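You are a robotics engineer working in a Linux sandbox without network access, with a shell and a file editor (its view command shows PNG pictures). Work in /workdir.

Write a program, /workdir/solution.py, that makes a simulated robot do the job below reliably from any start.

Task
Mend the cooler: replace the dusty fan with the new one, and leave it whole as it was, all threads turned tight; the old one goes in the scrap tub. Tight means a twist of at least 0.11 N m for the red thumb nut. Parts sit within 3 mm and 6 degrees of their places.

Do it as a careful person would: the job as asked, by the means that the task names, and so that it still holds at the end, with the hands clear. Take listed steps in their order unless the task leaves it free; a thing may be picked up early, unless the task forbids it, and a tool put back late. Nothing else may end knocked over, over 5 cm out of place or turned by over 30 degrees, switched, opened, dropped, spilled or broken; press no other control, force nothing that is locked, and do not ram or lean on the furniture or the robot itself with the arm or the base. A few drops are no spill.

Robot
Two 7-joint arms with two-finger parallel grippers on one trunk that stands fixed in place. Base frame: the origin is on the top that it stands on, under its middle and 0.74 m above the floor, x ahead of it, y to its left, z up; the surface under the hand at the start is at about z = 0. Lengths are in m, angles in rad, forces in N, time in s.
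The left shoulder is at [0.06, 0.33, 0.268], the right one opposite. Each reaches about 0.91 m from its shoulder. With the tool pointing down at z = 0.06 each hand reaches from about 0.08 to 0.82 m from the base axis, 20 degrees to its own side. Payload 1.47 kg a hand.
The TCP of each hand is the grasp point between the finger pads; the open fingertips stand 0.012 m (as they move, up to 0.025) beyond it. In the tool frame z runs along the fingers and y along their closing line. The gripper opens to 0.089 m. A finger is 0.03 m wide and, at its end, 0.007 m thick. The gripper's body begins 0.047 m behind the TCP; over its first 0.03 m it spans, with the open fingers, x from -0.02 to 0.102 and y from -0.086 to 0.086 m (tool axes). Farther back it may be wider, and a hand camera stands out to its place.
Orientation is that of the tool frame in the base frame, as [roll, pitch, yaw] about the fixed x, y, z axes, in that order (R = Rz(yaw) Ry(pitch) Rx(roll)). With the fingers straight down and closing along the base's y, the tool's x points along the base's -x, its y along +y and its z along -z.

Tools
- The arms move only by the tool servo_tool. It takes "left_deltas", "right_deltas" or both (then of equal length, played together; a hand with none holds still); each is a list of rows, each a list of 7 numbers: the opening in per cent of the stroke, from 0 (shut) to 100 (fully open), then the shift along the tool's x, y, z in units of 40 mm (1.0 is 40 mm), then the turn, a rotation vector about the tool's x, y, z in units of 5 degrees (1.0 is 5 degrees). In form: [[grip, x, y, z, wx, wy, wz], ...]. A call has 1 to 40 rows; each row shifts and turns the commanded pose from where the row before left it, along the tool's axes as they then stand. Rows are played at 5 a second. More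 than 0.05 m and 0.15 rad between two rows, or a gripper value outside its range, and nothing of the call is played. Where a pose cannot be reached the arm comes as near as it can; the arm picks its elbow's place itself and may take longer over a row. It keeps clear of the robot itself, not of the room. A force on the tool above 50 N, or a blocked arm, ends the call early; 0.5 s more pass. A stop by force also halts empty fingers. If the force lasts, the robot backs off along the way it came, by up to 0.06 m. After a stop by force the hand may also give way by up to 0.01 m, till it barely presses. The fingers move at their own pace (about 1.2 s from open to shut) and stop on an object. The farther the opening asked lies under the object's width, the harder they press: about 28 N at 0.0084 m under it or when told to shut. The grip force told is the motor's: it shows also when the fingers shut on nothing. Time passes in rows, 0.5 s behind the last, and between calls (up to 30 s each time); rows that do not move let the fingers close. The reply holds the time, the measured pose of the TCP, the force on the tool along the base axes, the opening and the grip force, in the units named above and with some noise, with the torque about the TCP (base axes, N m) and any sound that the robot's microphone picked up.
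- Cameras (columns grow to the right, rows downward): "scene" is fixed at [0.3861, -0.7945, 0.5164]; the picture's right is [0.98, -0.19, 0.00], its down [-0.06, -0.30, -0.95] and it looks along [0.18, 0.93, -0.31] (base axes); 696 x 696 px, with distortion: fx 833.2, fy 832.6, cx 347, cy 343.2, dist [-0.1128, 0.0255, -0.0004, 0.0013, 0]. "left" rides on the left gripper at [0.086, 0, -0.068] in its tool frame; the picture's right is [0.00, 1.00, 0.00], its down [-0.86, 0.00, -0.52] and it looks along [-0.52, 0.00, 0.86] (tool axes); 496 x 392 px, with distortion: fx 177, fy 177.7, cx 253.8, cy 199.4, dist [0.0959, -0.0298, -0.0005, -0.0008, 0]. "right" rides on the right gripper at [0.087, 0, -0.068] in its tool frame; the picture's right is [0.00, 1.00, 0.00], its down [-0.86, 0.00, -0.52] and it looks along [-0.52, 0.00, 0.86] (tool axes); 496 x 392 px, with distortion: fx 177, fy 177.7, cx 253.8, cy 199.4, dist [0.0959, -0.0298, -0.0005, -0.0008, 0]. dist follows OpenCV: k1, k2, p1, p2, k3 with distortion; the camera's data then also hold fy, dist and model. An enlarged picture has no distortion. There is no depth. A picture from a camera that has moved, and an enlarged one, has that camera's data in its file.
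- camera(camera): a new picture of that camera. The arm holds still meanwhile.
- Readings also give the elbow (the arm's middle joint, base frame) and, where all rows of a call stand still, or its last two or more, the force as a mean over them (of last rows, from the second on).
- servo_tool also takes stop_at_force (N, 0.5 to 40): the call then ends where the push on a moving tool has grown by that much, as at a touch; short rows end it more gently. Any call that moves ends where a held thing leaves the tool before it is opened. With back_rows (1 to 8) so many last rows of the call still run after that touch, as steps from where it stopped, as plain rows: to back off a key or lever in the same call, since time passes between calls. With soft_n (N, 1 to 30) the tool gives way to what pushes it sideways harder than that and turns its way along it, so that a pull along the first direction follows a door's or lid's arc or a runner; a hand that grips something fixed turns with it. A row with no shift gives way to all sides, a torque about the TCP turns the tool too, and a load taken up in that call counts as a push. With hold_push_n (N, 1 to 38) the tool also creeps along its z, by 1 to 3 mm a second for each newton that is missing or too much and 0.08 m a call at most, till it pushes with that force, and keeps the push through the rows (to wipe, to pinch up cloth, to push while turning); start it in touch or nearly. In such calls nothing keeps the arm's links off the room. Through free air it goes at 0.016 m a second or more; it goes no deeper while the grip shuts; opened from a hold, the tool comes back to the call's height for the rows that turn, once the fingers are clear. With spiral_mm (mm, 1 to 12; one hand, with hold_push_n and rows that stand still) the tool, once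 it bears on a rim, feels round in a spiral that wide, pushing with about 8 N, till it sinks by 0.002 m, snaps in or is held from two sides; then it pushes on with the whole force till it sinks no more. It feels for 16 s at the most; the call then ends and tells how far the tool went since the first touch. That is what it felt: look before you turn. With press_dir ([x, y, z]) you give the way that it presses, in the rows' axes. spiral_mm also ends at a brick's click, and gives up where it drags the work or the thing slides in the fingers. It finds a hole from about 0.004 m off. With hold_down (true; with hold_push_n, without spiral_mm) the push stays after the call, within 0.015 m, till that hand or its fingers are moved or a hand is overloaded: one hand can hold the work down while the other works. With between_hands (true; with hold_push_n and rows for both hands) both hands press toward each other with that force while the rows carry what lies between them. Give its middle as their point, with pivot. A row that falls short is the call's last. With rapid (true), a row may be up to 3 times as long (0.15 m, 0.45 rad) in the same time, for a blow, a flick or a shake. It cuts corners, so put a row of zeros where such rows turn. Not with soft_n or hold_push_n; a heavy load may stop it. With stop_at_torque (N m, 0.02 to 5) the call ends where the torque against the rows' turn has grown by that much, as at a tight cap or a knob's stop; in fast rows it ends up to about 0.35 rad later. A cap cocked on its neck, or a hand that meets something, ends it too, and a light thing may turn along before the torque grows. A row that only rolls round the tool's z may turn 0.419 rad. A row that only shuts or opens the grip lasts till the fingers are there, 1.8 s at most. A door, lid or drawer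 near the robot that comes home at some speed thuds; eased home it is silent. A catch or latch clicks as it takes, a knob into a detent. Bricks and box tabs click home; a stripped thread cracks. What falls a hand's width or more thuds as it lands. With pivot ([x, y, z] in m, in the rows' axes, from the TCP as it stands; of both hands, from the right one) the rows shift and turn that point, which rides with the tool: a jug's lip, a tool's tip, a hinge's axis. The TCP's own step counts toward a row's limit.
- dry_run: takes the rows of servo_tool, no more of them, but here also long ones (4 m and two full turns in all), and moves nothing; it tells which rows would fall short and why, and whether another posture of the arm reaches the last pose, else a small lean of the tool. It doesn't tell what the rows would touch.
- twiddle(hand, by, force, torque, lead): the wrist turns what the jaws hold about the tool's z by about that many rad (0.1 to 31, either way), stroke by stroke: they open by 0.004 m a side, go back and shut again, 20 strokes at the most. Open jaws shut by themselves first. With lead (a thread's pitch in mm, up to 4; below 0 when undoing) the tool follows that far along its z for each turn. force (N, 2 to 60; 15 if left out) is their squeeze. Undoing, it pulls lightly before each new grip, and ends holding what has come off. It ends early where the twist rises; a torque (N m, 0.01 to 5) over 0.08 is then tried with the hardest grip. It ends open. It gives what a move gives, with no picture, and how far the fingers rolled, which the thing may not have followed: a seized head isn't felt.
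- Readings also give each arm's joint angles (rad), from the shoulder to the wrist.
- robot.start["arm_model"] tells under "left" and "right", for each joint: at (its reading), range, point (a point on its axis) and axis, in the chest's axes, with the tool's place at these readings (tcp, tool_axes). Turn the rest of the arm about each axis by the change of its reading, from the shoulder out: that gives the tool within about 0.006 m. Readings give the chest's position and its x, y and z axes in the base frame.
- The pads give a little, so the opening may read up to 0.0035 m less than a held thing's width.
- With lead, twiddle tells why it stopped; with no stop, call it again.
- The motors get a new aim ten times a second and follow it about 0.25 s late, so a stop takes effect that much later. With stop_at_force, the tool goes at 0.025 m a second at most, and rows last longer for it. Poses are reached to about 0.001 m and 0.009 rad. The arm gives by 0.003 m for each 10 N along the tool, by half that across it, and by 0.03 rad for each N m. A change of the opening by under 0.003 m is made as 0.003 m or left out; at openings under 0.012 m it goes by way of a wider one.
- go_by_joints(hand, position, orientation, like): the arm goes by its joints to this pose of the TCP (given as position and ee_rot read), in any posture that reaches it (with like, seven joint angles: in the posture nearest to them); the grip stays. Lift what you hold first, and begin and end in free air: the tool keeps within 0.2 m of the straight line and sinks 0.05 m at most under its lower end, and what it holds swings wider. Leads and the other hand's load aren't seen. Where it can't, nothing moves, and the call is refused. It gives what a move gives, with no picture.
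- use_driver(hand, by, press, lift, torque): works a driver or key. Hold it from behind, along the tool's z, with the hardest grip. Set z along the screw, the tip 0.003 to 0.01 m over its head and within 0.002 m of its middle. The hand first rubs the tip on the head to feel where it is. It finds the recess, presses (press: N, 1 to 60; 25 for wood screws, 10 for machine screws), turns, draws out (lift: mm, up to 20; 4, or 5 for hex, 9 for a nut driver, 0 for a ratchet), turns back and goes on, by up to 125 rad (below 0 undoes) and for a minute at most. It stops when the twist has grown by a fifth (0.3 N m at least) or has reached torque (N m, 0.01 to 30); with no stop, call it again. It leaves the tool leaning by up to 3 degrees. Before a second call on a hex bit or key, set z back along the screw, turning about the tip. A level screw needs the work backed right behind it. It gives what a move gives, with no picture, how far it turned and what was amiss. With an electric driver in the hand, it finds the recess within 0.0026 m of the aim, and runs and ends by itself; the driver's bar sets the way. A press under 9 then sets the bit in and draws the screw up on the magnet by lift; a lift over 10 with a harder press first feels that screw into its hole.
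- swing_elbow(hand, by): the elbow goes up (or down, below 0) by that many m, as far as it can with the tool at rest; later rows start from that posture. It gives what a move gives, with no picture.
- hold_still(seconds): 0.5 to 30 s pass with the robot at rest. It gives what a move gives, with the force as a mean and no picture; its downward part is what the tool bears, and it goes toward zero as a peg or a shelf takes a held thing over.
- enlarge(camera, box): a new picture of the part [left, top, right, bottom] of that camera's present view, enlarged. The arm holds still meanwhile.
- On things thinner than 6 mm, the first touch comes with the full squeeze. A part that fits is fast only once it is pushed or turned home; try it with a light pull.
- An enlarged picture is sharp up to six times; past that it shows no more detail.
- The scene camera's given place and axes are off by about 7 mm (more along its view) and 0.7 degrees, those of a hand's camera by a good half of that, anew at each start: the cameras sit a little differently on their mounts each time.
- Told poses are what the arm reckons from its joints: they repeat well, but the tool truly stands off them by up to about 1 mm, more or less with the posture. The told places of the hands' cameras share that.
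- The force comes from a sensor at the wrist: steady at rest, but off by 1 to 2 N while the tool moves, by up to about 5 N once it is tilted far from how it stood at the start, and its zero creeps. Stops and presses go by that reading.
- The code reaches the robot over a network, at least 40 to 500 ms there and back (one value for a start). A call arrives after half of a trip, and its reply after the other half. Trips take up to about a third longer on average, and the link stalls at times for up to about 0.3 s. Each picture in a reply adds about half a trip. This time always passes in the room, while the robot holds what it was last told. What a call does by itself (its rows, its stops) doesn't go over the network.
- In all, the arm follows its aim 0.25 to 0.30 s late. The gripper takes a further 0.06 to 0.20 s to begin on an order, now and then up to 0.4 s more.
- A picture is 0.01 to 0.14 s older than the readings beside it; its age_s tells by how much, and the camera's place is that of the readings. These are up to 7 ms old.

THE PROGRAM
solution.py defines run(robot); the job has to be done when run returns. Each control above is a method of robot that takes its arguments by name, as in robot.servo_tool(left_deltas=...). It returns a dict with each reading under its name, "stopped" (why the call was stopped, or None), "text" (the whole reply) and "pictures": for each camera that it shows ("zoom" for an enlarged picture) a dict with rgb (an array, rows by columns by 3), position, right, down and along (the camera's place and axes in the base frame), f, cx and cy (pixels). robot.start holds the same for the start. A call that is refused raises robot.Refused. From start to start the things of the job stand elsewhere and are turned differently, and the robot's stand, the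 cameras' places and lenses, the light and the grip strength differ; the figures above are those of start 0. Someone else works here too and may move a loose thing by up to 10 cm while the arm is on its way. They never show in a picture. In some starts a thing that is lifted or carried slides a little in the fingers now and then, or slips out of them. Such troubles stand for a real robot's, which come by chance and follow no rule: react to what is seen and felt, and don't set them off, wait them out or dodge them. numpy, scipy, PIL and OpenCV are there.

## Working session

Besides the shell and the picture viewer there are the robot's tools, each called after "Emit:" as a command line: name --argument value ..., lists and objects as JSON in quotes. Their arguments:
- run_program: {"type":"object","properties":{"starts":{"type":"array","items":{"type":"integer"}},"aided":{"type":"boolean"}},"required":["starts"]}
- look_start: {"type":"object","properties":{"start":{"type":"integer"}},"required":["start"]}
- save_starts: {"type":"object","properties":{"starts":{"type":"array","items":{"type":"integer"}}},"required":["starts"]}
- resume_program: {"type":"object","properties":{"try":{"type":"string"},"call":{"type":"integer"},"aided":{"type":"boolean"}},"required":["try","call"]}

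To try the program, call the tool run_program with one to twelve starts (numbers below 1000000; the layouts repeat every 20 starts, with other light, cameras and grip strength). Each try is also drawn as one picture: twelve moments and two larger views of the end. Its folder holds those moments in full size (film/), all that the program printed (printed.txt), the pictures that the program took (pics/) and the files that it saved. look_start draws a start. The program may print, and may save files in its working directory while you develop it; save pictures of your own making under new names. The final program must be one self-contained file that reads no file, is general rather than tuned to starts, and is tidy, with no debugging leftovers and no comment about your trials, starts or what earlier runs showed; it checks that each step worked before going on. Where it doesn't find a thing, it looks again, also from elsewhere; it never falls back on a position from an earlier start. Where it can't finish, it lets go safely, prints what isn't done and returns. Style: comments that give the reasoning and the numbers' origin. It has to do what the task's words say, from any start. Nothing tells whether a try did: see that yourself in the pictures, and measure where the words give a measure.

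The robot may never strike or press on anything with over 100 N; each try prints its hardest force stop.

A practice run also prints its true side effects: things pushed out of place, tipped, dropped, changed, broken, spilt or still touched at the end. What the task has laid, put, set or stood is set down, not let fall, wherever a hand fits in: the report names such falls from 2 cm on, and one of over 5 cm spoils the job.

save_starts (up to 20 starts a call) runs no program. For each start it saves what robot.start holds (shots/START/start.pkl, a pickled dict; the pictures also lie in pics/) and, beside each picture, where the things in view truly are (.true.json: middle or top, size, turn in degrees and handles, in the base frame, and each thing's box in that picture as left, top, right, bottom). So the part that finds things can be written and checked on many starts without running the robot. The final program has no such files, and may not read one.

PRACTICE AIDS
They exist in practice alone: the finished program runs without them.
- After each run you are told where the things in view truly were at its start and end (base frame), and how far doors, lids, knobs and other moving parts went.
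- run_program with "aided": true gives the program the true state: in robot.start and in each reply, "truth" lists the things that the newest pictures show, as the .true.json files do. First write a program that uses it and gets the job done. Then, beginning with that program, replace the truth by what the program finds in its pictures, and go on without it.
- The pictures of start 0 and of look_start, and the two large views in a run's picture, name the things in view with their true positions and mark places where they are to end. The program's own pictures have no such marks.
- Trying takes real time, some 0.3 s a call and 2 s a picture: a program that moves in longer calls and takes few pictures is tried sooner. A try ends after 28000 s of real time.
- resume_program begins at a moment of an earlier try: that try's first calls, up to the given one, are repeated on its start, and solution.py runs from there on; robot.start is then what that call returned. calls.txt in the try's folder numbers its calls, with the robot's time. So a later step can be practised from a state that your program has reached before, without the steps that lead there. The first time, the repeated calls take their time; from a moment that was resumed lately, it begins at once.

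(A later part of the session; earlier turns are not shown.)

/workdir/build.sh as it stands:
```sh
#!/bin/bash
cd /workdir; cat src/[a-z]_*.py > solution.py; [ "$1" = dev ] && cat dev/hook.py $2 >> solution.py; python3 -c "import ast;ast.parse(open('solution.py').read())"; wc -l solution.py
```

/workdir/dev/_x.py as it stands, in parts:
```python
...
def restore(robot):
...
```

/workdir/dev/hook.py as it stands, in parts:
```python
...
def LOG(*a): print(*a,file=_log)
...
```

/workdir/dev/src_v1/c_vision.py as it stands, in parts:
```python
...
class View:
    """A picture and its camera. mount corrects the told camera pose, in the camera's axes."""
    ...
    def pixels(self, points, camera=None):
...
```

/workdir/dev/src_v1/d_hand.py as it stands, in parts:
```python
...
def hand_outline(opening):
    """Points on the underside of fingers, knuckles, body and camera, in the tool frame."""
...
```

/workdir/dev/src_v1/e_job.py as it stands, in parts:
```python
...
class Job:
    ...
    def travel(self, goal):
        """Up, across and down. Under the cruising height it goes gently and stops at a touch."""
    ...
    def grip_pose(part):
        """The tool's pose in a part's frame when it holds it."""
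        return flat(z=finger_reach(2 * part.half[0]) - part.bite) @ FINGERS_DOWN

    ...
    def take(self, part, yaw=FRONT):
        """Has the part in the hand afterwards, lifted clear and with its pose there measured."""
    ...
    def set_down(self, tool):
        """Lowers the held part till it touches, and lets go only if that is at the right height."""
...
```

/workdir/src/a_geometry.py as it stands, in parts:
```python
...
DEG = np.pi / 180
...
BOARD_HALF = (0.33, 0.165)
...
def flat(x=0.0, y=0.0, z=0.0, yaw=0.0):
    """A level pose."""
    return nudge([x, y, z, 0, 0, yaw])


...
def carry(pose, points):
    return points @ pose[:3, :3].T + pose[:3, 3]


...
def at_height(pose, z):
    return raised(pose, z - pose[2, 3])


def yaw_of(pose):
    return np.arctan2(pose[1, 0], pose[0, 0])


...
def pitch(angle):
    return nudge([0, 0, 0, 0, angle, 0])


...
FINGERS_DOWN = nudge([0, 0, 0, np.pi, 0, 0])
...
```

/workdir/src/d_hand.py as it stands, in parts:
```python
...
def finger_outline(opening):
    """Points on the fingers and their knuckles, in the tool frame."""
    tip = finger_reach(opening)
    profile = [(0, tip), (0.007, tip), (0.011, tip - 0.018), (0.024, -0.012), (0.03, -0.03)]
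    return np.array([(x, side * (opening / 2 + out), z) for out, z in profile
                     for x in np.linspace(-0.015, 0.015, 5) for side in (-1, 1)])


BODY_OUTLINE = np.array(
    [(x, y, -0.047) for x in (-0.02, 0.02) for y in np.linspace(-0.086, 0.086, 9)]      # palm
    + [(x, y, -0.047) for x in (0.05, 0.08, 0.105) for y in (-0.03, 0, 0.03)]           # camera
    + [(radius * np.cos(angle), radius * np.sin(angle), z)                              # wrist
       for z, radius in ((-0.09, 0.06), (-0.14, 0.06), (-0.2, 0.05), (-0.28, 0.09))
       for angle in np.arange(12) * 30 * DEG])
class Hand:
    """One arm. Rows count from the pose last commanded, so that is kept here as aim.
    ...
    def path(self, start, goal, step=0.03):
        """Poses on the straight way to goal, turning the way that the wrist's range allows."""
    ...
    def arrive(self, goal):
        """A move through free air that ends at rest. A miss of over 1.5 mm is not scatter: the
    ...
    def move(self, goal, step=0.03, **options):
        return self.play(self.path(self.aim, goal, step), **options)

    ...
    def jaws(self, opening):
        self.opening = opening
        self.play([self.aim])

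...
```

```bash
cd /workdir && head -c 29000 src/e_job.py
```

```text
# ---------------------------------------------------------------------------- the job

CLEAR_Z = 0.112         # whatever travels stays above this: the nuts reach up to 0.106
SURVEY_Z = 0.30         # from here the hand's camera sees the whole board
OVERHEAD = 0.068        # with the TCP this far behind a thing, the camera looks straight down on it
FRONT = -45 * DEG       # hand yaw of choice: mid-range for the wrist, camera away from the leaflet
SQUEEZE = 0.009         # jaws told to go this far under a part's width hold it with their full 28 N
PLAY = 0.015            # the jaws open this much wider than the part to be taken
TRIES = 6


class Job:
    def __init__(self, robot):
        self.robot = robot
        self.hand = Hand(robot, "left")
        self.wide = View(robot.start["pictures"]["left"])
        self.camera = np.linalg.inv(self.hand.pose) @ self.wide.told
        self.mount = np.eye(4)

        # Fingertips stay 2 mm or more above a part's underside, so they can set it down.
        self.old_fan = square_part("dusty fan", FAN, 0.025, is_dusty, PLATE_Z, 0.012)
        self.new_fan = square_part("new fan", FAN, 0.025, has_white_label, PLATE_Z, 0.012)
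        self.filter = square_part("dust filter", FILTER, 0.009, is_blue, 0.078, 0.0065)
        self.guard = square_part("finger guard", GUARD, 0.007, is_white, 0.087, 0.005)
        self.nuts = [thumb_nut("first thumb nut"), thumb_nut("second thumb nut")]
        self.tub = Part("scrap tub", TUB, (0.058, 0.052), 0.028, np.pi,
                        rectangle(45, 40, -24, gap=20)[:, :3], is_yellow)
        self.plate = Part("cooler", PLATE, (0.062, 0.036), 0.003, np.pi, FRAME_FACE,
                          lambda face, middle: True, PLATE_Z - 0.003)
        self.parts = [self.old_fan, self.new_fan, self.filter, self.guard, *self.nuts, self.tub]

        self.stack = [self.old_fan, self.filter, self.guard]    # on the studs, from below
        self.screwed = {}       # nut: the stud (-1 or 1) that it is on
        self.held = None
        self.in_hand = None     # the held part's pose in the tool frame
        self.board = self.board_tint = self.bare_cells = None

    # ------------------------------------------------------------------------ moving

    def cruise_z(self):
        """The TCP's height at which fingers and load pass over everything on the board."""
        below = finger_reach(self.hand.width)
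        if self.held:
            below = max(below, self.in_hand[2, 3] + self.held.height)
        return CLEAR_Z + below

    def check_hold(self):
        """Jaws that have lost their part press on nothing and close farther."""
        if self.held and (self.hand.squeeze < 5 or self.hand.width < 2 * self.held.half[0] - 0.004):
            part, self.held = self.held, None
            part.pose = levelled(self.hand.pose, BOARD_Z + part.height)
            self.rise()
            self.search(part)
            raise Mishap(f"the {part.name} slipped out of the fingers")

    def rise(self):
        if self.hand.aim[2, 3] < self.cruise_z() - MM:
            self.hand.move(at_height(self.hand.aim, self.cruise_z()), 0.015)
        self.check_hold()

    def travel(self, goal):
        """Up, across and down. Under the cruising height it goes gently and stops at a touch."""
        self.rise()
        hand = self.hand
        height = max(goal[2, 3], self.cruise_z())
        above = at_height(goal, height)
        stopped = hand.arrive(above)
        self.check_hold()
        if not stopped and goal[2, 3] < height:
            stopped = hand.play(hand.path(above, goal, 0.01) + [goal], stop_at_force=6)
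            self.check_hold()
        if stopped or np.linalg.norm(hand.pose[:3, 3] - goal[:3, 3]) > 5 * MM:
            raise Mishap(f"the hand did not get where it was sent ({stopped})")

    def clearance(self, tool, opening, ignore):
        """The least gap between the hand in this pose and the known things around it."""
        points = carry(tool, hand_outline(opening))
        boxes = [(part.pose, part.half) for part in self.parts
                 if part.pose is not None and part not in ignore and part is not self.held]
        if self.plate not in ignore:
            boxes += [(self.plate.pose, (0.08, 0.058)), (at_height(self.plate.pose, STUD_Z), (0.03, 0.03))]
        # The leaflet stands 1 cm or more behind the board's inner edge and leans back.
        local = carry(np.linalg.inv(self.board), points)
        gaps = [np.min(BOARD_HALF[1] + 0.01 + 0.3 * local[:, 2] - local[:, 1])]
        for pose, half in boxes:
            local = carry(np.linalg.inv(pose), points)
            outside = np.c_[np.abs(local[:, :2]) - half, local[:, 2]]
            gaps.append(np.min(np.linalg.norm(np.maximum(outside, 0), axis=1) + np.minimum(outside.max(1), 0)))
        return min(gaps)

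    def best_tool_pose(self, tools, opening, ignore, yaw):
        """Of these poses the one with room enough that is nearest to this yaw."""
        def merit(tool):
            awkward = max(0.0, abs(yaw_of(tool)) - 130 * DEG)
            return (min(self.clearance(tool, opening, ignore), 0.02) - 0.1 * awkward
                    - 0.002 * abs(wrap(yaw_of(tool) - yaw)))
        return max(tools, key=merit)

    # ------------------------------------------------------------------------ looking

    def zoom(self, plane, half):
        """An enlarged picture of a window of a plane."""
        hx, hy = np.broadcast_to(half, 2)
        outline = carry(plane, rectangle(hx / MM, hy / MM, gap=hx / MM / 4)[:, :3])
        pixels = self.wide.pixels(outline, self.hand.pose @ self.camera @ self.mount)
        size = np.array(self.wide.rgb.shape[1::-1])
        low = np.clip(pixels.min(0) - 2, 0, size - 40)
        high = np.clip(pixels.max(0) + 2, low + 39, size - 1)
        reply = self.robot.enlarge(camera="left", box=[int(v) for v in (*low, *high)])
        return View(reply["pictures"]["zoom"], self.mount)

    def wide_view(self):
        return View(self.robot.camera(camera="left")["pictures"]["left"], self.mount)

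    def go_overhead(self, pose, yaw=FRONT, z=None):
        """Puts the camera straight over a thing."""
        z = self.cruise_z() + 0.01 if z is None else z
        self.travel(flat(pose[0, 3], pose[1, 3], z, yaw) @ flat(x=-OVERHEAD) @ FINGERS_DOWN)

    def look(self, part, window=0.015, view=None, spread=None):
        """The part's pose if it shows near its last one, else None."""
        view = view or self.zoom(part.pose, np.add(part.half, window))
        if spread is None:
            spread = LYING if tilt_of(part.pose) < DEG else ANYHOW
        turns = np.arange(-9, 10, 1.5) * DEG if part.period else None
        seen = sightings(view, part, part.pose, window, spread=spread, turns=turns)
        return seen[0][1] if seen else None

    def find_work_area(self):
        """Clears the way of the idle hand and finds the board, first roughly, then from above."""
        idle = Hand(self.robot, "right")
        for hand in (idle, self.hand):
            hand.move(at_height(hand.aim, max(hand.aim[2, 3], SURVEY_Z + 0.03)))
        idle.move(flat(0.35, -0.30, SURVEY_Z + 0.03, yaw_of(idle.aim)) @ FINGERS_DOWN)
        views = [View(picture) for picture in self.robot.start["pictures"].values()]
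        self.hand.go_elbow_up(flat(0.55, 0.28, SURVEY_Z + 0.03, FRONT) @ FINGERS_DOWN)
        self.board = find_board(views, (0.5, 0.0), 0.5)
        for y in (0.3, 0.1, -0.1):
            if self.board is None:
                self.travel(flat(0.5, y, SURVEY_Z + 0.05) @ FINGERS_DOWN)
                self.board = find_board([self.wide_view()], (0.5, y), 0.4)
        if self.board is None:
            raise GiveUp("the project board was not found")
        self.map_board()

    def go_survey(self, along=0.0, across=0.0):
        self.travel(at_height(self.board @ flat(along, across, 0, -QUARTER), SURVEY_Z) @ FINGERS_DOWN)

    def map_board(self):
        """Finds the board's edges anew, and how much bare board lies around each spot on it."""
        self.go_survey()
        view = self.wide_view()
        board = find_board([view], self.board[:2, 3], 0.12)
        self.board = self.board if board is None else board
        cell = 0.004
        image, points = view.plan(self.board, BOARD_HALF, cell)
        self.board_tint = np.nanmedian(tint(image), axis=(0, 1))
        bare = np.pad(self.is_bare(image), 1).astype(np.uint8)
        room = cv2.distanceTransform(bare, cv2.DIST_L2, 5)[1:-1, 1:-1] * cell
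        self.bare_cells = np.dstack([points[..., :2], room])[::3, ::3].reshape(-1, 3)

    def is_bare(self, image):
        """Shadows change the board's tint by under 0.1; grey things differ from it by 0.3."""
        return np.abs(tint(image) - self.board_tint).max(-1) < 0.15

    def board_views(self):
        """Enlarged pictures of the board and its margin, in three windows that overlap."""
        half = np.array([0.13, BOARD_HALF[1] + 0.02])
        for along in (0.0, -0.23, 0.23):
            window = self.board @ flat(along)
            yield self.zoom(raised(window, 0.02), half + 0.04), window, half

    def levels(self, part):
        """The heights at which a part's top may be."""
        if part is self.plate or part in self.stack:
            return [part.seat_z + part.height]
        if part is self.tub:
            return [BOARD_Z + part.height]
        top = self.stack[-1] if self.stack else self.plate
        supports = {BOARD_Z, PLATE_Z, top.seat_z + top.height, STUD_Z}
        return [z + part.height for z in sorted(supports)]

    def spot(self, part, view, window, half, levels):
        """Looks for a part in a wide window. Notes its pose and tells whether it showed."""
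        spread = ANYHOW * [1, 1, 1, 0.005, 0.005, 1]
        twins = [nut.pose for nut in self.nuts
                 if part in self.nuts and nut is not part and nut.pose is not None]
        for z in levels:
            for share, pose in sightings(view, part, at_height(window, z), half, MM, spread):
                if all(apart(pose, twin) > 0.014 for twin in twins):
                    if part.pose is not None and part.period:
                        pose = pose @ flat(yaw=part.period * round(
                            wrap(yaw_of(part.pose) - yaw_of(pose)) / part.period))
                    part.pose = levelled(pose, z)
                    return True
        return False

    def survey(self, wanted):
        """Looks over the whole board for these parts, from several places if need be."""
        for along, across in ((0, 0), (0.12, 0.06), (-0.12, 0.06), (0, -0.05)):
            self.go_survey(along, across)
            for view, window, half in self.board_views():
                wanted = [part for part in wanted
                          if not self.spot(part, view, window, half, self.levels(part)[:1])]
                if not wanted:
                    return
        raise GiveUp(f"the {wanted[0].name} was not found")

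    def search(self, part):
        """Finds a part that is not where it was: first nearby, then anywhere on the board."""
        window = levelled(part.pose, BOARD_Z)
        for yaw in (FRONT, FRONT + QUARTER):
            self.go_overhead(window, yaw, z=0.24)
            if self.spot(part, self.zoom(raised(window, 0.04), 0.13), window, 0.11, self.levels(part)):
                return
        self.survey([part])

    def square_yaw(self, pose):
        """The hand yaw in line with a square thing that is nearest to the yaw of choice."""
        return FRONT + wrap(yaw_of(pose) - FRONT, QUARTER)

    def calibrate(self):
        """Finds how the camera truly sits on the hand: its told place is some 4 mm off.

        The guard is seen from five poses, three of them a quarter turn apart about the same
        axis. Only the right correction makes all five agree on where the guard is.
        """
        guard, yaw = self.guard, self.square_yaw(self.guard.pose)
        views, finds = [], []
        for back, z, turn in ((OVERHEAD, 0.22, 0), (OVERHEAD, 0.15, 0), (0, 0.15, -QUARTER),
                              (0, 0.15, 0), (0, 0.15, QUARTER)):
            self.travel(flat(*guard.pose[:2, 3], z, yaw + turn) @ flat(x=-back) @ FINGERS_DOWN)
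            views.append(self.zoom(guard.pose, 0.05))
            # The camera's error in height changes the guard's size in the picture by up to 6 %.
            seen = [s for dz in (-0.005, 0, 0.005)
                    for s in sightings(views[-1], guard, raised(guard.pose, dz), 0.02,
                                       spread=ANYHOW, turns=np.arange(-3, 4, 1.5) * DEG)]
            if not seen:
                self.search(guard)
                raise Mishap("the cooler was not where it had been seen")
            finds.append(find_edges(views[-1], GUARD, max(seen, key=lambda s: s[0])[1], 0.5 * MM))

        def residuals(x):
            pose = guard.pose @ flat(x[0], x[1], 0, x[2])
            return np.concatenate([misses(view, GUARD, pose, found, view.told @ nudge(x[3:]))
                                   for view, found in zip(views, finds)])

        weight, x = np.concatenate([found[2] for found in finds]), np.zeros(9)
        for outlier in (10 * MM, MM, 0.25 * MM):
            x = adjust(residuals, weight, x, [0.05, 0.05, 0.2] + [5 * MM] * 3 + [0.01] * 3, outlier)
        each = np.split(np.abs(residuals(x)) * (weight > 0.5), len(views))
        if max(np.median(errors[errors > 0]) for errors in each) > 0.25 * MM:
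            raise Mishap("the views of the guard do not agree")
        self.mount = nudge(x[3:])
        guard.pose = guard.pose @ flat(x[0], x[1], 0, x[2])

    def see_cooler(self, yaw=None):
        """Measures the cooler from above and sets the poses of all that sits on it.

        The topmost part shows where it is. The fins then give the exact pose: they are fixed
        to the studs, while the parts have some play on them.
        """
        top = self.stack[-1] if self.stack else self.plate
        for _ in range(3):
            self.go_overhead(top.pose, self.square_yaw(top.pose) if yaw is None else yaw)
            view = self.zoom(levelled(top.pose, PLATE_Z), 0.07)
            seen = self.look(top, 0.012, view)
            if seen is not None:
                plate = levelled(seen, PLATE_Z)
                if self.plate.pose is not None:
                    plate = plate @ flat(yaw=QUARTER * round(wrap(yaw_of(self.plate.pose) - yaw_of(plate)) / QUARTER))
                fits = [refine(view, HEAT_SINK, plate @ flat(yaw=turn), LYING + [0, 0, MM, 0, 0, 0])
                        for turn in (0, QUARTER)]
                plate, share = max(fits, key=lambda fit: fit[1])
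                if share > GOOD_FIT and apart(plate, seen) < 1.5 * MM:
                    self.plate.pose = levelled(plate, PLATE_Z)
                    for part in [*self.stack, *self.screwed]:
                        part.pose = self.seat(part, self.screwed.get(part, 0))
                    return view
            self.search(top)
        raise Mishap("the cooler could not be measured")

    def seat(self, part, stud=0):
        """A part's pose when it sits in its place on the cooler; a nut's on the given stud."""
        offset = stud * STUD_OFFSET
        return at_height(self.plate.pose @ flat(offset, offset), part.seat_z + part.height)

    def see_held(self):
        """Measures how the held part sits in the fingers; it may slide at any time."""
        part = self.held
        expected = self.hand.pose @ self.in_hand
        view = self.zoom(expected, np.add(part.half, 0.012))
        # The pads leave a part free only to slide between them and to tip about their normal.
        spread = [5 * MM, 0.5 * MM, 3 * MM, 0.3 * DEG, 5 * DEG, 0.3 * DEG]
        best = (0, None)
        for drop, tip in [(0, 0), (0.004, 0)] + [(0.002, a * DEG) for a in (-8, 8, -16, 16, -26, 26)]:
            plane = expected @ nudge([0, 0, -drop, 0, tip, 0])
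            seen = sightings(view, part, plane, (0.012, 0.003), spread=spread, turns=[0.0])
            best = max([best, *seen], key=lambda s: s[0])
            if best[0] > 0.66:
                break
        if best[1] is None:
            return False
        self.in_hand = np.linalg.inv(self.hand.pose) @ best[1]
        return True

    # ------------------------------------------------------------------------ taking and leaving

    @staticmethod
    def grip_pose(part):
        """The tool's pose in a part's frame when it holds it."""
        return flat(z=finger_reach(2 * part.half[0]) - part.bite) @ FINGERS_DOWN

    @staticmethod
    def turns(part):
        return np.arange(0, 2 * np.pi, part.period or np.pi / 6)

    def grasp(self, part, yaw=FRONT):
        """Closes the jaws on a part, after a last look from just above it."""
        width = 2 * part.half[0]
        on_cooler = part in self.stack or part in self.screwed
        for _ in range(4):
            if on_cooler:
                self.see_cooler()
            self.hand.opening = width + PLAY
            near_studs = apart(part.pose, self.plate.pose) < 0.045
            ignore = [part] + ([self.plate, *self.stack] if near_studs else [])
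            tools = [part.pose @ flat(yaw=turn) @ self.grip_pose(part) for turn in self.turns(part)]
            tool = self.best_tool_pose(tools, width + PLAY, ignore, yaw)
            grip = np.linalg.inv(part.pose) @ tool
            hover = flat(z=-part.bite - 0.02)
            self.travel(tool @ hover)
            seen = self.look(part)
            if seen is not None and apart(seen, part.pose) < (1.5 * MM if on_cooler else 6 * MM):
                break
            if seen is not None:
                part.pose = seen
            elif not on_cooler:
                self.search(part)
        else:
            raise Mishap(f"the {part.name} does not stay where it is seen")
        if not on_cooler:
            part.pose = seen
        tool = part.pose @ grip
        hand = self.hand
        if hand.play(hand.path(hand.aim, tool @ hover) + hand.path(tool @ hover, tool, 0.005),
                     stop_at_force=6):
            raise Mishap(f"the fingers met something beside the {part.name}")
        self.hand.jaws(width - SQUEEZE)
        if abs(self.hand.width - width) > 2 * MM:
            raise Mishap(f"the jaws did not close on the {part.name}")

    def take(self, part, yaw=FRONT):
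        """Has the part in the hand afterwards, lifted clear and with its pose there measured."""
        if self.held is not part:
            self.grasp(part, yaw)
            if part in self.screwed:
                self.undo(part)
            if part in self.stack:
                self.stack.remove(part)
            self.held, self.in_hand = part, np.linalg.inv(self.grip_pose(part))
            if apart(part.pose, self.plate.pose) < 0.045:
                # Slowly off the studs; if it jams, the cooler is not to come along.
                lift = max(0.0, STUD_Z + 0.003 - part.pose[2, 3] + part.height)
                jammed = self.hand.move(raised(self.hand.aim, lift), 0.005, stop_at_force=10)
                self.check_hold()
                if jammed:
                    self.let_go()
                    raise Mishap(f"the {part.name} jams on the studs")
        self.rise()

    def let_go(self):
        part, self.held = self.held, None
        if part:
            part.pose = self.hand.pose @ self.in_hand
            self.hand.jaws(2 * part.half[0] + 0.01)

    def tool_for(self, pose, turns, ignore=()):
        """The tool's pose that brings the held part to this pose, turned by one of these turns.
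        The least turn of the hand is preferred, so that parts go back the way round they were."""
        tools = [pose @ flat(yaw=turn) @ np.linalg.inv(self.in_hand) for turn in turns]
        return self.best_tool_pose(tools, 2 * self.held.half[0] + 0.01, ignore, yaw_of(self.hand.aim))

    def set_down(self, tool):
        """Lowers the held part till it touches, and lets go only if that is at the right height."""
        part = self.held
        self.travel(raised(tool, 0.008))
        touched = self.hand.move(raised(tool, -0.005), 0.001, stop_at_force=2.5)
        self.check_hold()
        if not touched:
            raise Mishap(f"the {part.name} found nothing to stand on")
        self.let_go()
        part.pose = levelled(part.pose, (tool @ self.in_hand)[2, 3])
        self.rise()

    def free_spot(self, part):
        """The spot nearest to the cooler with bare board all round, also for the fingers."""
        radius = np.hypot(*part.half) if part.period else part.half[0]
        x, y, room = self.bare_cells.T
        room = room.copy()
        for other in self.parts:
            if other is not part and other.pose is not None:
                room = np.minimum(room, np.hypot(x - other.pose[0, 3], y - other.pose[1, 3]) - np.hypot(*other.half))
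        cost = (np.hypot(x - self.plate.pose[0, 3], y - self.plate.pose[1, 3])
                + 20 * np.maximum(0, radius + 0.035 - room))
        yaw = np.clip(self.hand.wrist + wrap(yaw_of(self.hand.aim) - self.hand.wrist), -120 * DEG, 120 * DEG)
        for k in np.argsort(cost)[:200]:
            pose = flat(x[k], y[k], BOARD_Z + part.height, yaw)
            if room[k] > radius + 0.005:
                tool = self.tool_for(pose, [0])
                if self.clearance(tool, 2 * part.half[0] + PLAY, ()) > 0.015:
                    return pose
        raise GiveUp(f"there is no room on the board for the {part.name}")

    def park(self, part):
        """Lays a part on a free spot of the board."""
        self.take(part)
        spot = self.free_spot(part)
        self.travel(at_height(self.tool_for(spot, [0]), self.cruise_z()))
        # The held part hides the board from 3 cm behind the spot on.
        image, _ = self.wide_view().plan(levelled(spot, BOARD_Z), 0.025, 0.002)
        if self.is_bare(image).mean() < 0.97:
            self.map_board()
            raise Mishap(f"the spot chosen for the {part.name} is taken")
        self.see_held()
        self.set_down(self.tool_for(spot, [0]))

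    def scrap(self, part):
        """Sets a part down in the tub, with the jaws opening along the tub's longer side."""
        self.take(part)
        tub = self.tub
        self.go_overhead(tub.pose, self.square_yaw(tub.pose))
        seen = self.look(tub, 0.02)
        if seen is None:
            self.search(tub)
            raise Mishap("the tub was not where it had been seen")
        tub.pose = seen
        self.see_held()
        floor = levelled(tub.pose, TUB_FLOOR_Z + part.height)
        self.set_down(self.tool_for(floor, (QUARTER, -QUARTER), ignore=[tub]))

    # ------------------------------------------------------------------------ the studs

    def aim_at_studs(self, stud, turns, gap):
        """Brings the held part over the studs. Gives the tool's pose with the part seated."""
        part, ignore = self.held, [self.plate, *self.stack]
        self.see_cooler(yaw_of(self.tool_for(self.seat(part, stud), turns, ignore)))
        lift = STUD_Z + gap - part.seat_z
        tool = self.tool_for(self.seat(part, stud), turns, ignore)
        self.travel(raised(tool, lift + 0.006))
        view = self.zoom(self.plate.pose, 0.07)
        p, share = refine(view, HEAT_SINK, self.plate.pose, LYING); LOG('    OBLIQUE', part.name, round(share, 2), (step_between(self.plate.pose, p) * ([1e3] * 3 + [57.3] * 3)).round(1))
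        if not self.see_held():
            self.park(part)
            raise Mishap(f"the {part.name} sits askew in the fingers")
        tool = self.tool_for(self.seat(part, stud), turns, ignore)
        self.hand.move(raised(tool, lift))
        self.check_hold()
        return tool

    def fit(self, part):
        """Lowers a fan, the filter or the guard over both studs onto its seat."""
        self.take(part)
        tool = self.aim_at_studs(0, self.turns(part), 0.004)
        touched = self.hand.move(raised(tool, -0.004), 0.002, stop_at_force=5)
        self.check_hold()
        if touched and self.hand.pose[2, 3] > tool[2, 3] + 1.5 * MM:
            # The holes have about 0.7 mm of play; from farther off they have to be felt for.
            self.hand.play([self.hand.aim] * 2, hold_push_n=5, spiral_mm=2)
            self.check_hold()
        if not touched or self.hand.pose[2, 3] > tool[2, 3] + 1.5 * MM:
            raise Mishap(f"the {part.name} did not slide down the studs")
        self.let_go()
        self.stack.append(part)
        part.pose = self.seat(part)
        self.see_cooler()

    def undo(self, nut):
        """Turns a gripped nut off its stud: five turns, of which a call does two and a half."""
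        for _ in range(4):
            stopped = self.hand.twiddle(by=-31, lead=-PITCH_MM, force=20)
            if stopped:
                break
        if not stopped or "come off" not in stopped:
            raise Mishap(f"the {nut.name} did not come off ({stopped})")
        self.hand.opening = 2 * nut.half[0] - SQUEEZE
        del self.screwed[nut]

    def holds_fast(self, free):
        """Whether the held nut resists a light pull. The whole cooler weighs 9 N and tips at
        about 4, so the pull goes by millimetres and ends at 1.5 N."""
        hand = self.hand
        neutral = at_height(hand.aim, hand.pose[2, 3])
        for dz in np.arange(1, 5) * MM:
            hand.move(raised(neutral, dz))
            self.check_hold()
            if hand.lift - free < -1.5:
                hand.move(neutral)
                return True
        return False

    def screw_on(self, nut, stud):
        """Starts a nut on its stud and runs it down to the guard."""
        hand = self.hand
        if nut in self.screwed:
            self.grasp(nut)
        else:
            # From this yaw the wrist can roll the 200 degrees that catch the thread.
            self.take(nut, QUARTER)
            tool = self.aim_at_studs(stud, [QUARTER - yaw_of(self.plate.pose)], 0.004)
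            free = hand.lift
            on_tip = tool[2, 3] + STUD_Z - nut.seat_z
            touched = hand.move(at_height(tool, on_tip - 0.004), 0.001, stop_at_force=3)
            self.check_hold()
            if not touched:
                raise Mishap(f"the {nut.name} missed its stud")
            hand.roll(200 * DEG, 8 * DEG, self.in_hand @ FINGERS_DOWN, hold_push_n=4)
            if not self.holds_fast(free):
                raise Mishap(f"the {nut.name} did not catch its thread")
            self.let_go()
            self.screwed[nut] = stud
            # The nut may have sat off the tool's axis, about which the strokes will turn.
            hand.move(levelled(nut.pose, nut.pose[2, 3]) @ self.grip_pose(nut))
        for _ in range(3):
            stopped = hand.twiddle(by=31, lead=PITCH_MM, force=15, torque=0.16)
            if stopped:
                break
        if not stopped or "twist" not in stopped:
            raise Mishap(f"the {nut.name} did not run down to the guard ({stopped})")
        hand.jaws(2 * nut.half[0] + PLAY)
        self.rise()

    def tighten(self, nut):
        """Turns a nut on, with the hardest grip, till it is felt to withstand 0.14 N m.

        Between steps the wrist gives back part of its twist, so each reading is a lower bound;
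        the readings' noise is under 0.02. The knurl slips in the pads at about 0.2 N m, which
        keeps the thread from harm.
        """
        hand = self.hand
        free = hand.twist
        self.grasp(nut, 45 * DEG)
        twist = 0.0
        for _ in range(24):
            hand.roll(4 * DEG, 2 * DEG)
            twist = max(twist, hand.twist - free)
            if twist >= 0.14:
                break
        hand.jaws(2 * nut.half[0] + PLAY)
        self.rise()
        if twist < 0.125:
            raise Mishap(f"the {nut.name} is not tight")

    # ------------------------------------------------------------------------ the whole

    def get_bearings(self):
        self.survey([self.guard, self.new_fan, self.tub])
        self.calibrate()
        view = self.see_cooler()
        for nut, stud in zip(self.nuts, (-1, 1)):
            nut.pose = self.seat(nut, stud)
            if self.look(nut, 0.003, view) is None:
                raise Mishap("the thumb nuts do not show on their studs")
            self.screwed[nut] = stud

    def inspect(self):
        view = self.see_cooler()
        for nut in self.nuts:
            if self.look(nut, 0.002, view) is None:
                raise Mishap(f"the {nut.name} does not show on its stud")

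    def plan(self):
        first, second = self.nuts
        return [("find the board", self.find_work_area),
                ("find the cooler, the new fan and the tub", self.get_bearings),
                ("take off the first thumb nut", self.park, first),
                ("take off the second thumb nut", self.park, second),
                ("take off the finger guard", self.park, self.guard),
                ("take off the dust filter", self.park, self.filter),
          
```

```bash
cd /workdir && tail -c +28700 src/e_job.py; cat dev/hook.py dev/mk.py dev/x_flip.py dev/lib.py dev/lg.sh; ls dev runs | head -120
```

```text
t_bearings),
                ("take off the first thumb nut", self.park, first),
                ("take off the second thumb nut", self.park, second),
                ("take off the finger guard", self.park, self.guard),
                ("take off the dust filter", self.park, self.filter),
                ("put the dusty fan in the scrap tub", self.scrap, self.old_fan),
                ("fit the new fan", self.fit, self.new_fan),
                ("fit the dust filter", self.fit, self.filter),
                ("fit the finger guard", self.fit, self.guard),
                ("screw on the first thumb nut", self.screw_on, first, -1),
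                ("screw on the second thumb nut", self.screw_on, second, 1),
                ("tighten the first thumb nut", self.tighten, first),
                ("tighten the second thumb nut", self.tighten, second),
                ("check the cooler", self.inspect)]

    def attempt(self, step, *arguments):
        for _ in range(TRIES):
            try:
                return step(*arguments)
            except Mishap as mishap:
                print(f"Trying again: {mishap}.")
                if not self.held:
                    self.hand.jaws(max(self.hand.opening, self.hand.width + 0.006))
        raise GiveUp("it went wrong too often")

    def withdraw(self):
        """Leaves the hand empty, open and well above the work."""
        self.rise()
        self.hand.move(at_height(self.hand.aim, max(self.hand.aim[2, 3], 0.25)))


def run(robot):
    job = Job(robot)
    steps = job.plan()
    try:
        while steps:
            job.attempt(*steps[0][1:])
            steps.pop(0)
        print("The cooler is mended.")
    except (GiveUp, robot.Refused) as reason:
        print(f"Stopped: {reason}. Not done: {'; '.join(step[0] for step in steps)}.")
    job.withdraw()

# ======================= dev hook
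import time as _t, traceback as _tb, pickle as _pk
np.set_printoptions(precision=4,suppress=True,linewidth=220)
_log=open('log.txt','w',buffering=1); _S={'truth':[],'n':0,'t':0,'pic':0}
def LOG(*a): print(*a,file=_log)
_print=print
def print(*a,**k):
    _print(*a,**k)
    if 'file' not in k: _print('PRINT',*a,file=_log)
def _fmt(T): return '(%.4f %.4f %.4f y%.1f t%.1f)'%(*T[:3,3],yaw_of(T)/DEG,tilt_of(T)/DEG) if T is not None else 'None'
class _Proxy:
    def __init__(s,r): s._r=r; s.start=r.start; s.Refused=r.Refused
    def __getattr__(s,n):
        f=getattr(s._r,n)
        def g(**k):
            r=f(**k); _S['n']+=1
            if r.get('truth'): _S['truth']=r['truth']
            o={a:b for a,b in k.items() if 'deltas' not in a}
            if 'left_position' in r and n!='camera':
                _S['t']=r['time_s']; _S['r']=r; rows=k.get('left_deltas') or k.get('right_deltas') or []
                LOG(f"  #{_S['n']} t{r['time_s']:.0f} {n[:5]} n{len(rows)} {o or ''} p={r['left_position']} r={np.degrees(r['left_ee_rot']).round(1)} F={r['left_contact_force']} Mz={r['left_moment'][2]} w={r['left_gripper_width']} g={r['left_gripper_force']} J={np.degrees(r['left_joint angles'][::2]).round().astype(int)}",r['stopped'] or '',*[x for x in r['text'].split('\n') if x.startswith(('sound','heard','fingers','note'))])
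            else: LOG(f"  #{_S['n']} {n} {o}")
            return r
        return g
_NAMES={'dusty fan':'dusty fan','new fan':'new fan','dust filter':'blue dust filter','finger guard':'white finger guard','first thumb nut':'red thumb nut','second thumb nut':'red thumb nut','scrap tub':'scrap tub'}
def _err(part,T):
    c=[t for t in _S['truth'] if t['name']==_NAMES.get(part.name) and 'centre' in t]
    if not c or T is None: return ''
    m=carry(T,np.array([0,0,-part.height/2])); t=min(c,key=lambda t:np.linalg.norm(m-t['centre']))
    return 'ERR %s yaw %.1f tilt %s'%(((m-t['centre'])*1e3).round(1),wrap(yaw_of(T)-t['yaw']*DEG,part.period)/DEG if part.period else 0,t['tilt'])
_sight=sightings
def sightings(view,part,*a,**k):
    r=_sight(view,part,*a,**k); LOG('    see',part.name,[round(float(s[0]),2) for s in r],*((_fmt(r[0][1]),_err(part,r[0][1])) if r else ())); return r
def _wrap(name,after=None):
    f=getattr(Job,name)
    def g(s,*a,**k):
        LOG(name.upper(),*[getattr(x,'name','') for x in a]); r=f(s,*a,**k)
        if after: LOG('   ->',after(s,r))
        return r
    setattr(Job,name,g)
for _n in ('park','scrap','fit','screw_on','tighten','search','survey','grasp','set_down','undo'):
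    if hasattr(Job,_n): _wrap(_n)
_wrap('calibrate',lambda s,r:step_between(np.eye(4),s.mount)*([1e3]*3+[57.3]*3))
_wrap('see_cooler',lambda s,r:_fmt(s.plate.pose))
_wrap('see_held',lambda s,r:(r,(step_between(np.linalg.inv(s.grip_pose(s.held)),s.in_hand)*([1e3]*3+[57.3]*3)).round(1)))
_search=Job.search
def _s(s,part,*a,**k):
    _S.setdefault('lost',[]).append((_S['n'],part.name))
    try: return _search(s,part,*a,**k)
    finally:
        c=[(t['centre'],t['yaw'],t['tilt']) for t in _S['truth'] if t['name']==_NAMES.get(part.name) and 'centre' in t]
        LOG('   TRUTH',part.name,c)
Job.search=_s
_attempt=Job.attempt
def _a(s,step,*a):
    names={p.name:p.pose for p in s.parts+[s.plate]}
    _pk.dump(dict(poses=names,stack=[p.name for p in s.stack],screwed={p.name:v for p,v in s.screwed.items()},mount=s.mount,board=s.board,board_tint=s.board_tint,bare_cells=s.bare_cells,aim=s.hand.aim,opening=s.hand.opening,camera=s.camera),open('state%d.pkl'%_S['n'],'wb'))
    LOG('STEP',_S['n'],step.__name__,*[getattr(x,'name',x) for x in a]); return _attempt(s,step,*a)
Job.attempt=_a
_play=Hand.play
def _p(s,poses,**k):
    r=_play(s,poses,**k)
    if not r and s.side=='left': LOG('      off',((s.pose[:3,3]-s.aim[:3,3])*1e3).round(1),(step_between(s.aim,s.pose)[3:]/DEG).round(1))
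    return r
Hand.play=_p
_run=run
def run(robot):
    try: _run(_Proxy(robot))
    except Exception: _print(_tb.format_exc()[-300:]); LOG(_tb.format_exc())
    _print('sim time',_S['t'],'calls',_S['n'],'cpu %.0f'%_t.process_time())
import sys,base64,pickle,subprocess
run,n,script=sys.argv[1:4]
st=pickle.load(open(f'/workdir/runs/{run}/state{n}.pkl','rb')); st['arm_model']=pickle.load(open('/workdir/shots/3/start.pkl','rb'))['arm_model']
open('/workdir/dev/_x.py','w').write('''
import base64
_ST=_pk.loads(base64.b64decode(%r))
def restore(robot):
    _S['n']=%d
    robot.start=dict(robot.hold_still(seconds=0.5)); robot.start['pictures']=robot.camera(camera='left')['pictures']; robot.start['arm_model']=_ST['arm_model']
    job=Job(robot); by={p.name:p for p in job.parts+[job.plate]}
    for k,v in _ST['poses'].items(): by[k].pose=v
    job.stack=[by[k] for k in _ST['stack']]; job.screwed={by[k]:v for k,v in _ST['screwed'].items()}
    for k in ('mount','board','board_tint','bare_cells','camera'): setattr(job,k,_ST[k])
    job.hand.aim=_ST['aim']; job.hand.opening=_ST['opening']
    return job
'''%(base64.b64encode(pickle.dumps(st)),int(n))+open(script).read())
subprocess.run(['/workdir/build.sh','dev','dev/_x.py'])
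import pickle
def views_of(job,centre,half,tag,scale=1.0):
    out=[]
    for yaw,back,z in ((-45,-0.068,0.15),(-135,0.06,0.15),(135,0.06,0.15),(45,0.06,0.15),(-45,0.06,0.15)):
        tool=flat(*centre[:2],z,yaw*DEG)@flat(x=back)@FINGERS_DOWN
        loc=carry(np.linalg.inv(job.board),carry(tool,BODY_OUTLINE))
        if np.min(BOARD_HALF[1]+0.01+0.3*loc[:,2]-loc[:,1])<0.01: continue
        job.hand.arrive(tool)
        eye=(job.hand.pose@job.camera)[:3,3]
        pts=np.array(centre)+half*np.vstack([np.eye(3),-np.eye(3)])*1.15
        px=job.wide.pixels(pts,job.hand.pose@job.camera@job.mount); lo=np.clip(px.min(0),0,[456,352]); hi=np.clip(px.max(0),lo+39,[495,391])
        r=job.robot.enlarge(camera='left',box=[int(v) for v in (*lo,*hi)])
        out.append(r['pictures']['zoom'])
    pickle.dump(dict(pics=[{k:v for k,v in p.items()} for p in out],truth=r.get('truth'),mount=job.mount,centre=centre),open(tag+'.pkl','wb'))
def _run(robot):
    job=restore(robot); h=job.hand
    h.jaws(0.088); h.move(at_height(h.aim,0.15))
    views_of(job,[*job.plate.pose[:2,3],0.03],0.09,'cooler')
    def go(tool,**k):
        h.move(at_height(h.aim,0.17)); h.move(upright(h.aim)); h.move(at_height(upright(tool),0.17)); h.arrive(at_height(tool,0.17))
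    spot=flat(0.60,0.22,0,0)
    for part in (job.new_fan,job.guard,job.filter,job.nuts[0]):
        w=2*part.half[0]; t=part.height
        LOG('PART',part.name,_fmt(part.pose))
    LOG('board',_fmt(job.board))
import sys, json, pickle, glob, numpy as np
from PIL import Image
exec(''.join(open(f).read() for f in sorted(glob.glob('/workdir/src/[a-z]_*.py'))))
np.set_printoptions(precision=4,suppress=True,linewidth=200)
def pic(f):
    d=json.load(open(f[:-4]+'.json')); d['rgb']=np.asarray(Image.open(f).convert('RGB')); return d
#!/bin/bash
# lg.sh dir pattern nlines
awk -v p="$2" '$0~p{f=1} f' /workdir/runs/$1/log.txt | grep -v "SEE_\|enlarge\|\[\]" | sed 's/servo //; s/stop_at_force/saf/; s/(left hand)//; s/the force on the tool changed by as much as asked/FORCE/' | awk '/^      off/{printf "%s", substr($0,6); next} {printf "\n%s", $0}' | cut -c1-${4:-190} | head -${3:-30}
dev:
_x.py
base.py
cal.pkl
d0.py
d1.py
e1.py
e10.py
e2.py
e3.py
e4.py
e5.py
e6.py
e7.py
e8.py
e9.py
ed.py
hook.py
lg.sh
lib.py
mk.py
src_v1
t1.py
t2.py
t3.py
t4.py
t5.py
t6.py
v0.py
vis.py
x1.py
x2.py
x_flip.py
x_leaf.py
x_post.py
x_under.py

runs:
002_start2
003_start2
004_start2
005_start2
006_start2
007_start2
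008_start2
009_start2
010_start2
011_start2
012_start2
013_start2
014_start0
014_start10
014_start11
014_start12
014_start13
014_start15
014_start17
014_start19
014_start3
014_start4
014_start7
014_start8
015_start2
016_start2
017_start2
018_start11
018_start2
018_start3
019_start11
019_start2
020_start100
020_start101
020_start103
020_start104
020_start105
020_start106
020_start107
020_start108
020_start109
020_start110
020_start112
020_start113
021_start103
021_start109
021_start11
022_start103
022_start109
022_start11
023_start11
024_start103
024_start109
024_start11
024_start114
```

View /workdir/start0/pics/000_scene.png

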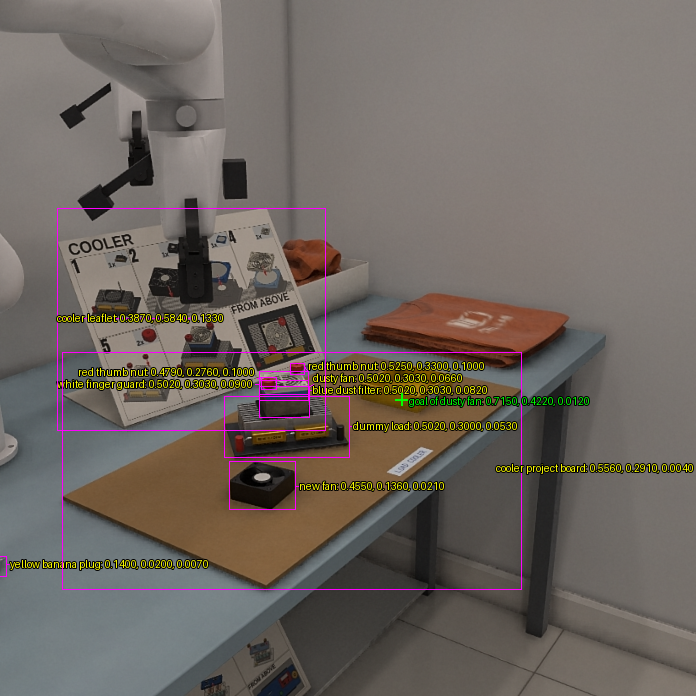

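```bash
cd /workdir && python3 - <<'E'
import sys; sys.path.insert(0,'dev'); from ed import *
sub('src/e_job.py',("points = carry(tool, hand_outline(opening))","points = carry(tool, np.vstack([finger_outline(opening), BODY_OUTLINE]))"))
E
cat > dev/x_views.py <<'E'
import pickle
def shot(job,centre,half):
    pts=np.array(centre)+half*np.vstack([np.eye(3),-np.eye(3)])*1.15
    px=job.wide.pixels(pts,job.hand.pose@job.camera@job.mount); lo=np.clip(px.min(0),0,[456,352]); hi=np.clip(px.max(0),lo+39,[495,391])
    return job.robot.enlarge(camera='left',box=[int(v) for v in (*lo,*hi)])
def views_of(job,centre,half,tag):
    out=[]
    for yaw,back,z in ((-45,-0.068,0.15),(-135,0.06,0.15),(135,0.06,0.15),(45,0.06,0.15),(-45,0.06,0.15)):
        tool=flat(*centre[:2],z,yaw*DEG)@flat(x=back)@FINGERS_DOWN
        loc=carry(np.linalg.inv(job.board),carry(tool,BODY_OUTLINE))
        if np.min(BOARD_HALF[1]+0.01+0.3*loc[:,2]-loc[:,1])<0.01: continue
        job.hand.arrive(tool)
        r=shot(job,centre,half); out.append(dict(r['pictures']['zoom']))
    pickle.dump(dict(pics=out,truth=r.get('truth'),mount=job.mount,centre=centre,plate=job.plate.pose),open(tag+'.pkl','wb'))
E
cat dev/x_views.py > dev/x_a.py; cat >> dev/x_a.py <<'E'
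def _run(robot):
    job=restore(robot); h=job.hand
    h.jaws(0.088); h.move(at_height(h.aim,0.15))
    views_of(job,[*job.plate.pose[:2,3],0.03],0.09,'cooler')
    # show each part's underside to the idle hand's camera
    right=Hand(robot,'right')
    right.move(flat(0.40,-0.10,0.25,90*DEG)@FINGERS_DOWN)
    for part in (job.new_fan,job.guard,job.filter,job.nuts[0]):
        job.take(part,90*DEG); back=h.aim
        h.move(at_height(h.aim,0.2)); h.move(flat(0.45,0.05,0.2,-90*DEG)@FINGERS_DOWN)
        h.move(flat(0.45,-0.2,0.36,-90*DEG)@FINGERS_DOWN@pitch(100*DEG)) if False else None
        break
E
sed -n 1,200p dev/x_under.py | head -40
```

```text
def _run(robot):
    job=restore(robot); h=job.hand
    # geometry views of the cooler
    for k,yaw in enumerate((-45,45,-135)):
        job.travel(flat(*job.plate.pose[:2,3],0.15,yaw*DEG)@flat(x=0.08)@FINGERS_DOWN)
        job.zoom(job.plate.pose,0.1)
    right=Hand(robot,'right')
    for part in (job.guard,job.filter,job.new_fan,job.nuts[0]):
        job.take(part)
        job.travel(flat(0.5,0.1,0.25,-90*DEG)@FINGERS_DOWN)
        up=flat(0.5,0.0,0.3,-90*DEG)@FINGERS_DOWN@nudge([0,0,0,0,75*DEG,0])
        h.move(up)
        v=View(robot.camera(camera='right')['pictures']['right']); s=View(robot.camera(camera='scene')['pictures']['scene'])
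        for cam,w in (('scene',s),):
            c=w.pixels(h.pose[None,:3,3])[0]; LOG(cam,c)
            if 0<c[0]<690 and 0<c[1]<690: robot.enlarge(camera=cam,box=[int(max(0,c[0]-70)),int(max(0,c[1]-70)),int(min(695,c[0]+70)),int(min(695,c[1]+70))])
        h.move(flat(0.5,0.1,0.25,-90*DEG)@FINGERS_DOWN)
        job.park(part)
```

```bash
cd /workdir && cat dev/x_views.py > dev/x_a.py; cat >> dev/x_a.py <<'E'
def _run(robot):
    job=restore(robot); h=job.hand
    h.jaws(0.088); h.move(at_height(h.aim,0.15))
    views_of(job,[*job.plate.pose[:2,3],0.03],0.09,'cooler')
    right=Hand(robot,'right'); right.move(flat(0.2,-0.45,0.33,yaw_of(right.aim))@FINGERS_DOWN)
    for part in (job.guard,job.filter,job.new_fan,job.nuts[0]):
        home=part.pose.copy(); job.take(part); back=h.aim
        job.travel(flat(0.5,0.15,0.25,-90*DEG)@FINGERS_DOWN)
        h.move(flat(0.5,0.0,0.3,-90*DEG)@FINGERS_DOWN@pitch(100*DEG))
        w=View(robot.camera(camera='scene')['pictures']['scene'])
        c=w.pixels((h.pose@job.in_hand)[None,:3,3])[0]; LOG(c)
        robot.enlarge(camera='scene',box=[int(max(0,c[0]-55)),int(max(0,c[1]-55)),int(min(695,c[0]+55)),int(min(695,c[1]+55))])
        h.move(flat(0.5,0.15,0.25,-90*DEG)@FINGERS_DOWN)
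        job.set_down(home@np.linalg.inv(job.in_hand) if not part.period else at_height(back,(home@job.grip_pose(part))[2,3]))
E
python3 dev/mk.py 024_start109 109 dev/x_a.py
```

```text
1304 solution.py
```

Emit:
resume_program --try "024_start109" --call 109 --aided true

```text
start 109: the program ran to its end; ended at 485 s after 22 calls; force stops 0; side effects: none; picture: runs/025_start109/film.png
truly, at the start (base frame, m): dummy load middle [0.479, 0.32, 0.053], turned 38.0 degrees; new fan middle [0.479, 0.142, 0.021], turned 129.0 degrees; blue dust filter middle [0.477, 0.322, 0.082], turned 38.0 degrees; white finger guard middle [0.477, 0.322, 0.09], turned 38.0 degrees; red thumb nut middle [0.473, 0.287, 0.1], turned 38.0 degrees; red thumb nut middle [0.481, 0.357, 0.1], turned 38.0 degrees; dusty fan middle [0.477, 0.322, 0.066], turned 38.0 degrees; scrap tub top [0.713, 0.428, 0.012], turned 44.0 degrees; cooler leaflet middle [0.317, 0.527, 0.133], turned 44.0 degrees; cooler project board middle [0.552, 0.3, 0.004], turned 44.0 degrees; yellow banana plug middle [0.14, 0.02, 0.007], turned 45.0 degrees; scrap tub middle [0.713, 0.428, 0.022], turned 44.0 degrees
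truly, at the end (base frame, m): dummy load middle [0.478, 0.32, 0.053], turned 38.0 degrees; new fan middle [0.479, 0.142, 0.021], turned 129.0 degrees; blue dust filter middle [0.559, 0.215, 0.013], turned 38.0 degrees; white finger guard middle [0.411, 0.191, 0.012], turned -11.0 degrees; red thumb nut middle [0.594, 0.284, 0.014], turned 29.0 degrees; red thumb nut middle [0.576, 0.421, 0.014], turned 29.0 degrees; dusty fan middle [0.712, 0.428, 0.025], turned 44.0 degrees; scrap tub top [0.713, 0.428, 0.012], turned 44.0 degrees; cooler project board middle [0.552, 0.3, 0.004], turned 44.0 degrees; cooler leaflet middle [0.317, 0.527, 0.133], turned 44.0 degrees; yellow banana plug middle [0.14, 0.02, 0.007], turned 45.0 degrees; blue banana plug middle [0.079, 0.072, 0.007], turned 45.0 degrees; red banana plug middle [0.091, 0.027, 0.007], turned 45.0 degrees; black banana plug middle [0.041, 0.091, 0.007], turned 45.0 degrees; scrap tub middle [0.713, 0.428, 0.022], turned 44.0 degrees
^^^^^^^^^^^^^^^^^^^^^^^^^^^^^^^^^^^^^^^^
  File "solution.py", line 645, in travel
    self.check_hold()
    ~~~~~~~~~~~~~~~^^
  File "solution.py", line 631, in check_hold
    raise Mishap(f"the {part.name} slipped out of the fingers")
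<run_path>.Mishap: the finger guard slipped out of the fingers

sim time 484.4 calls 131 cpu 1
```

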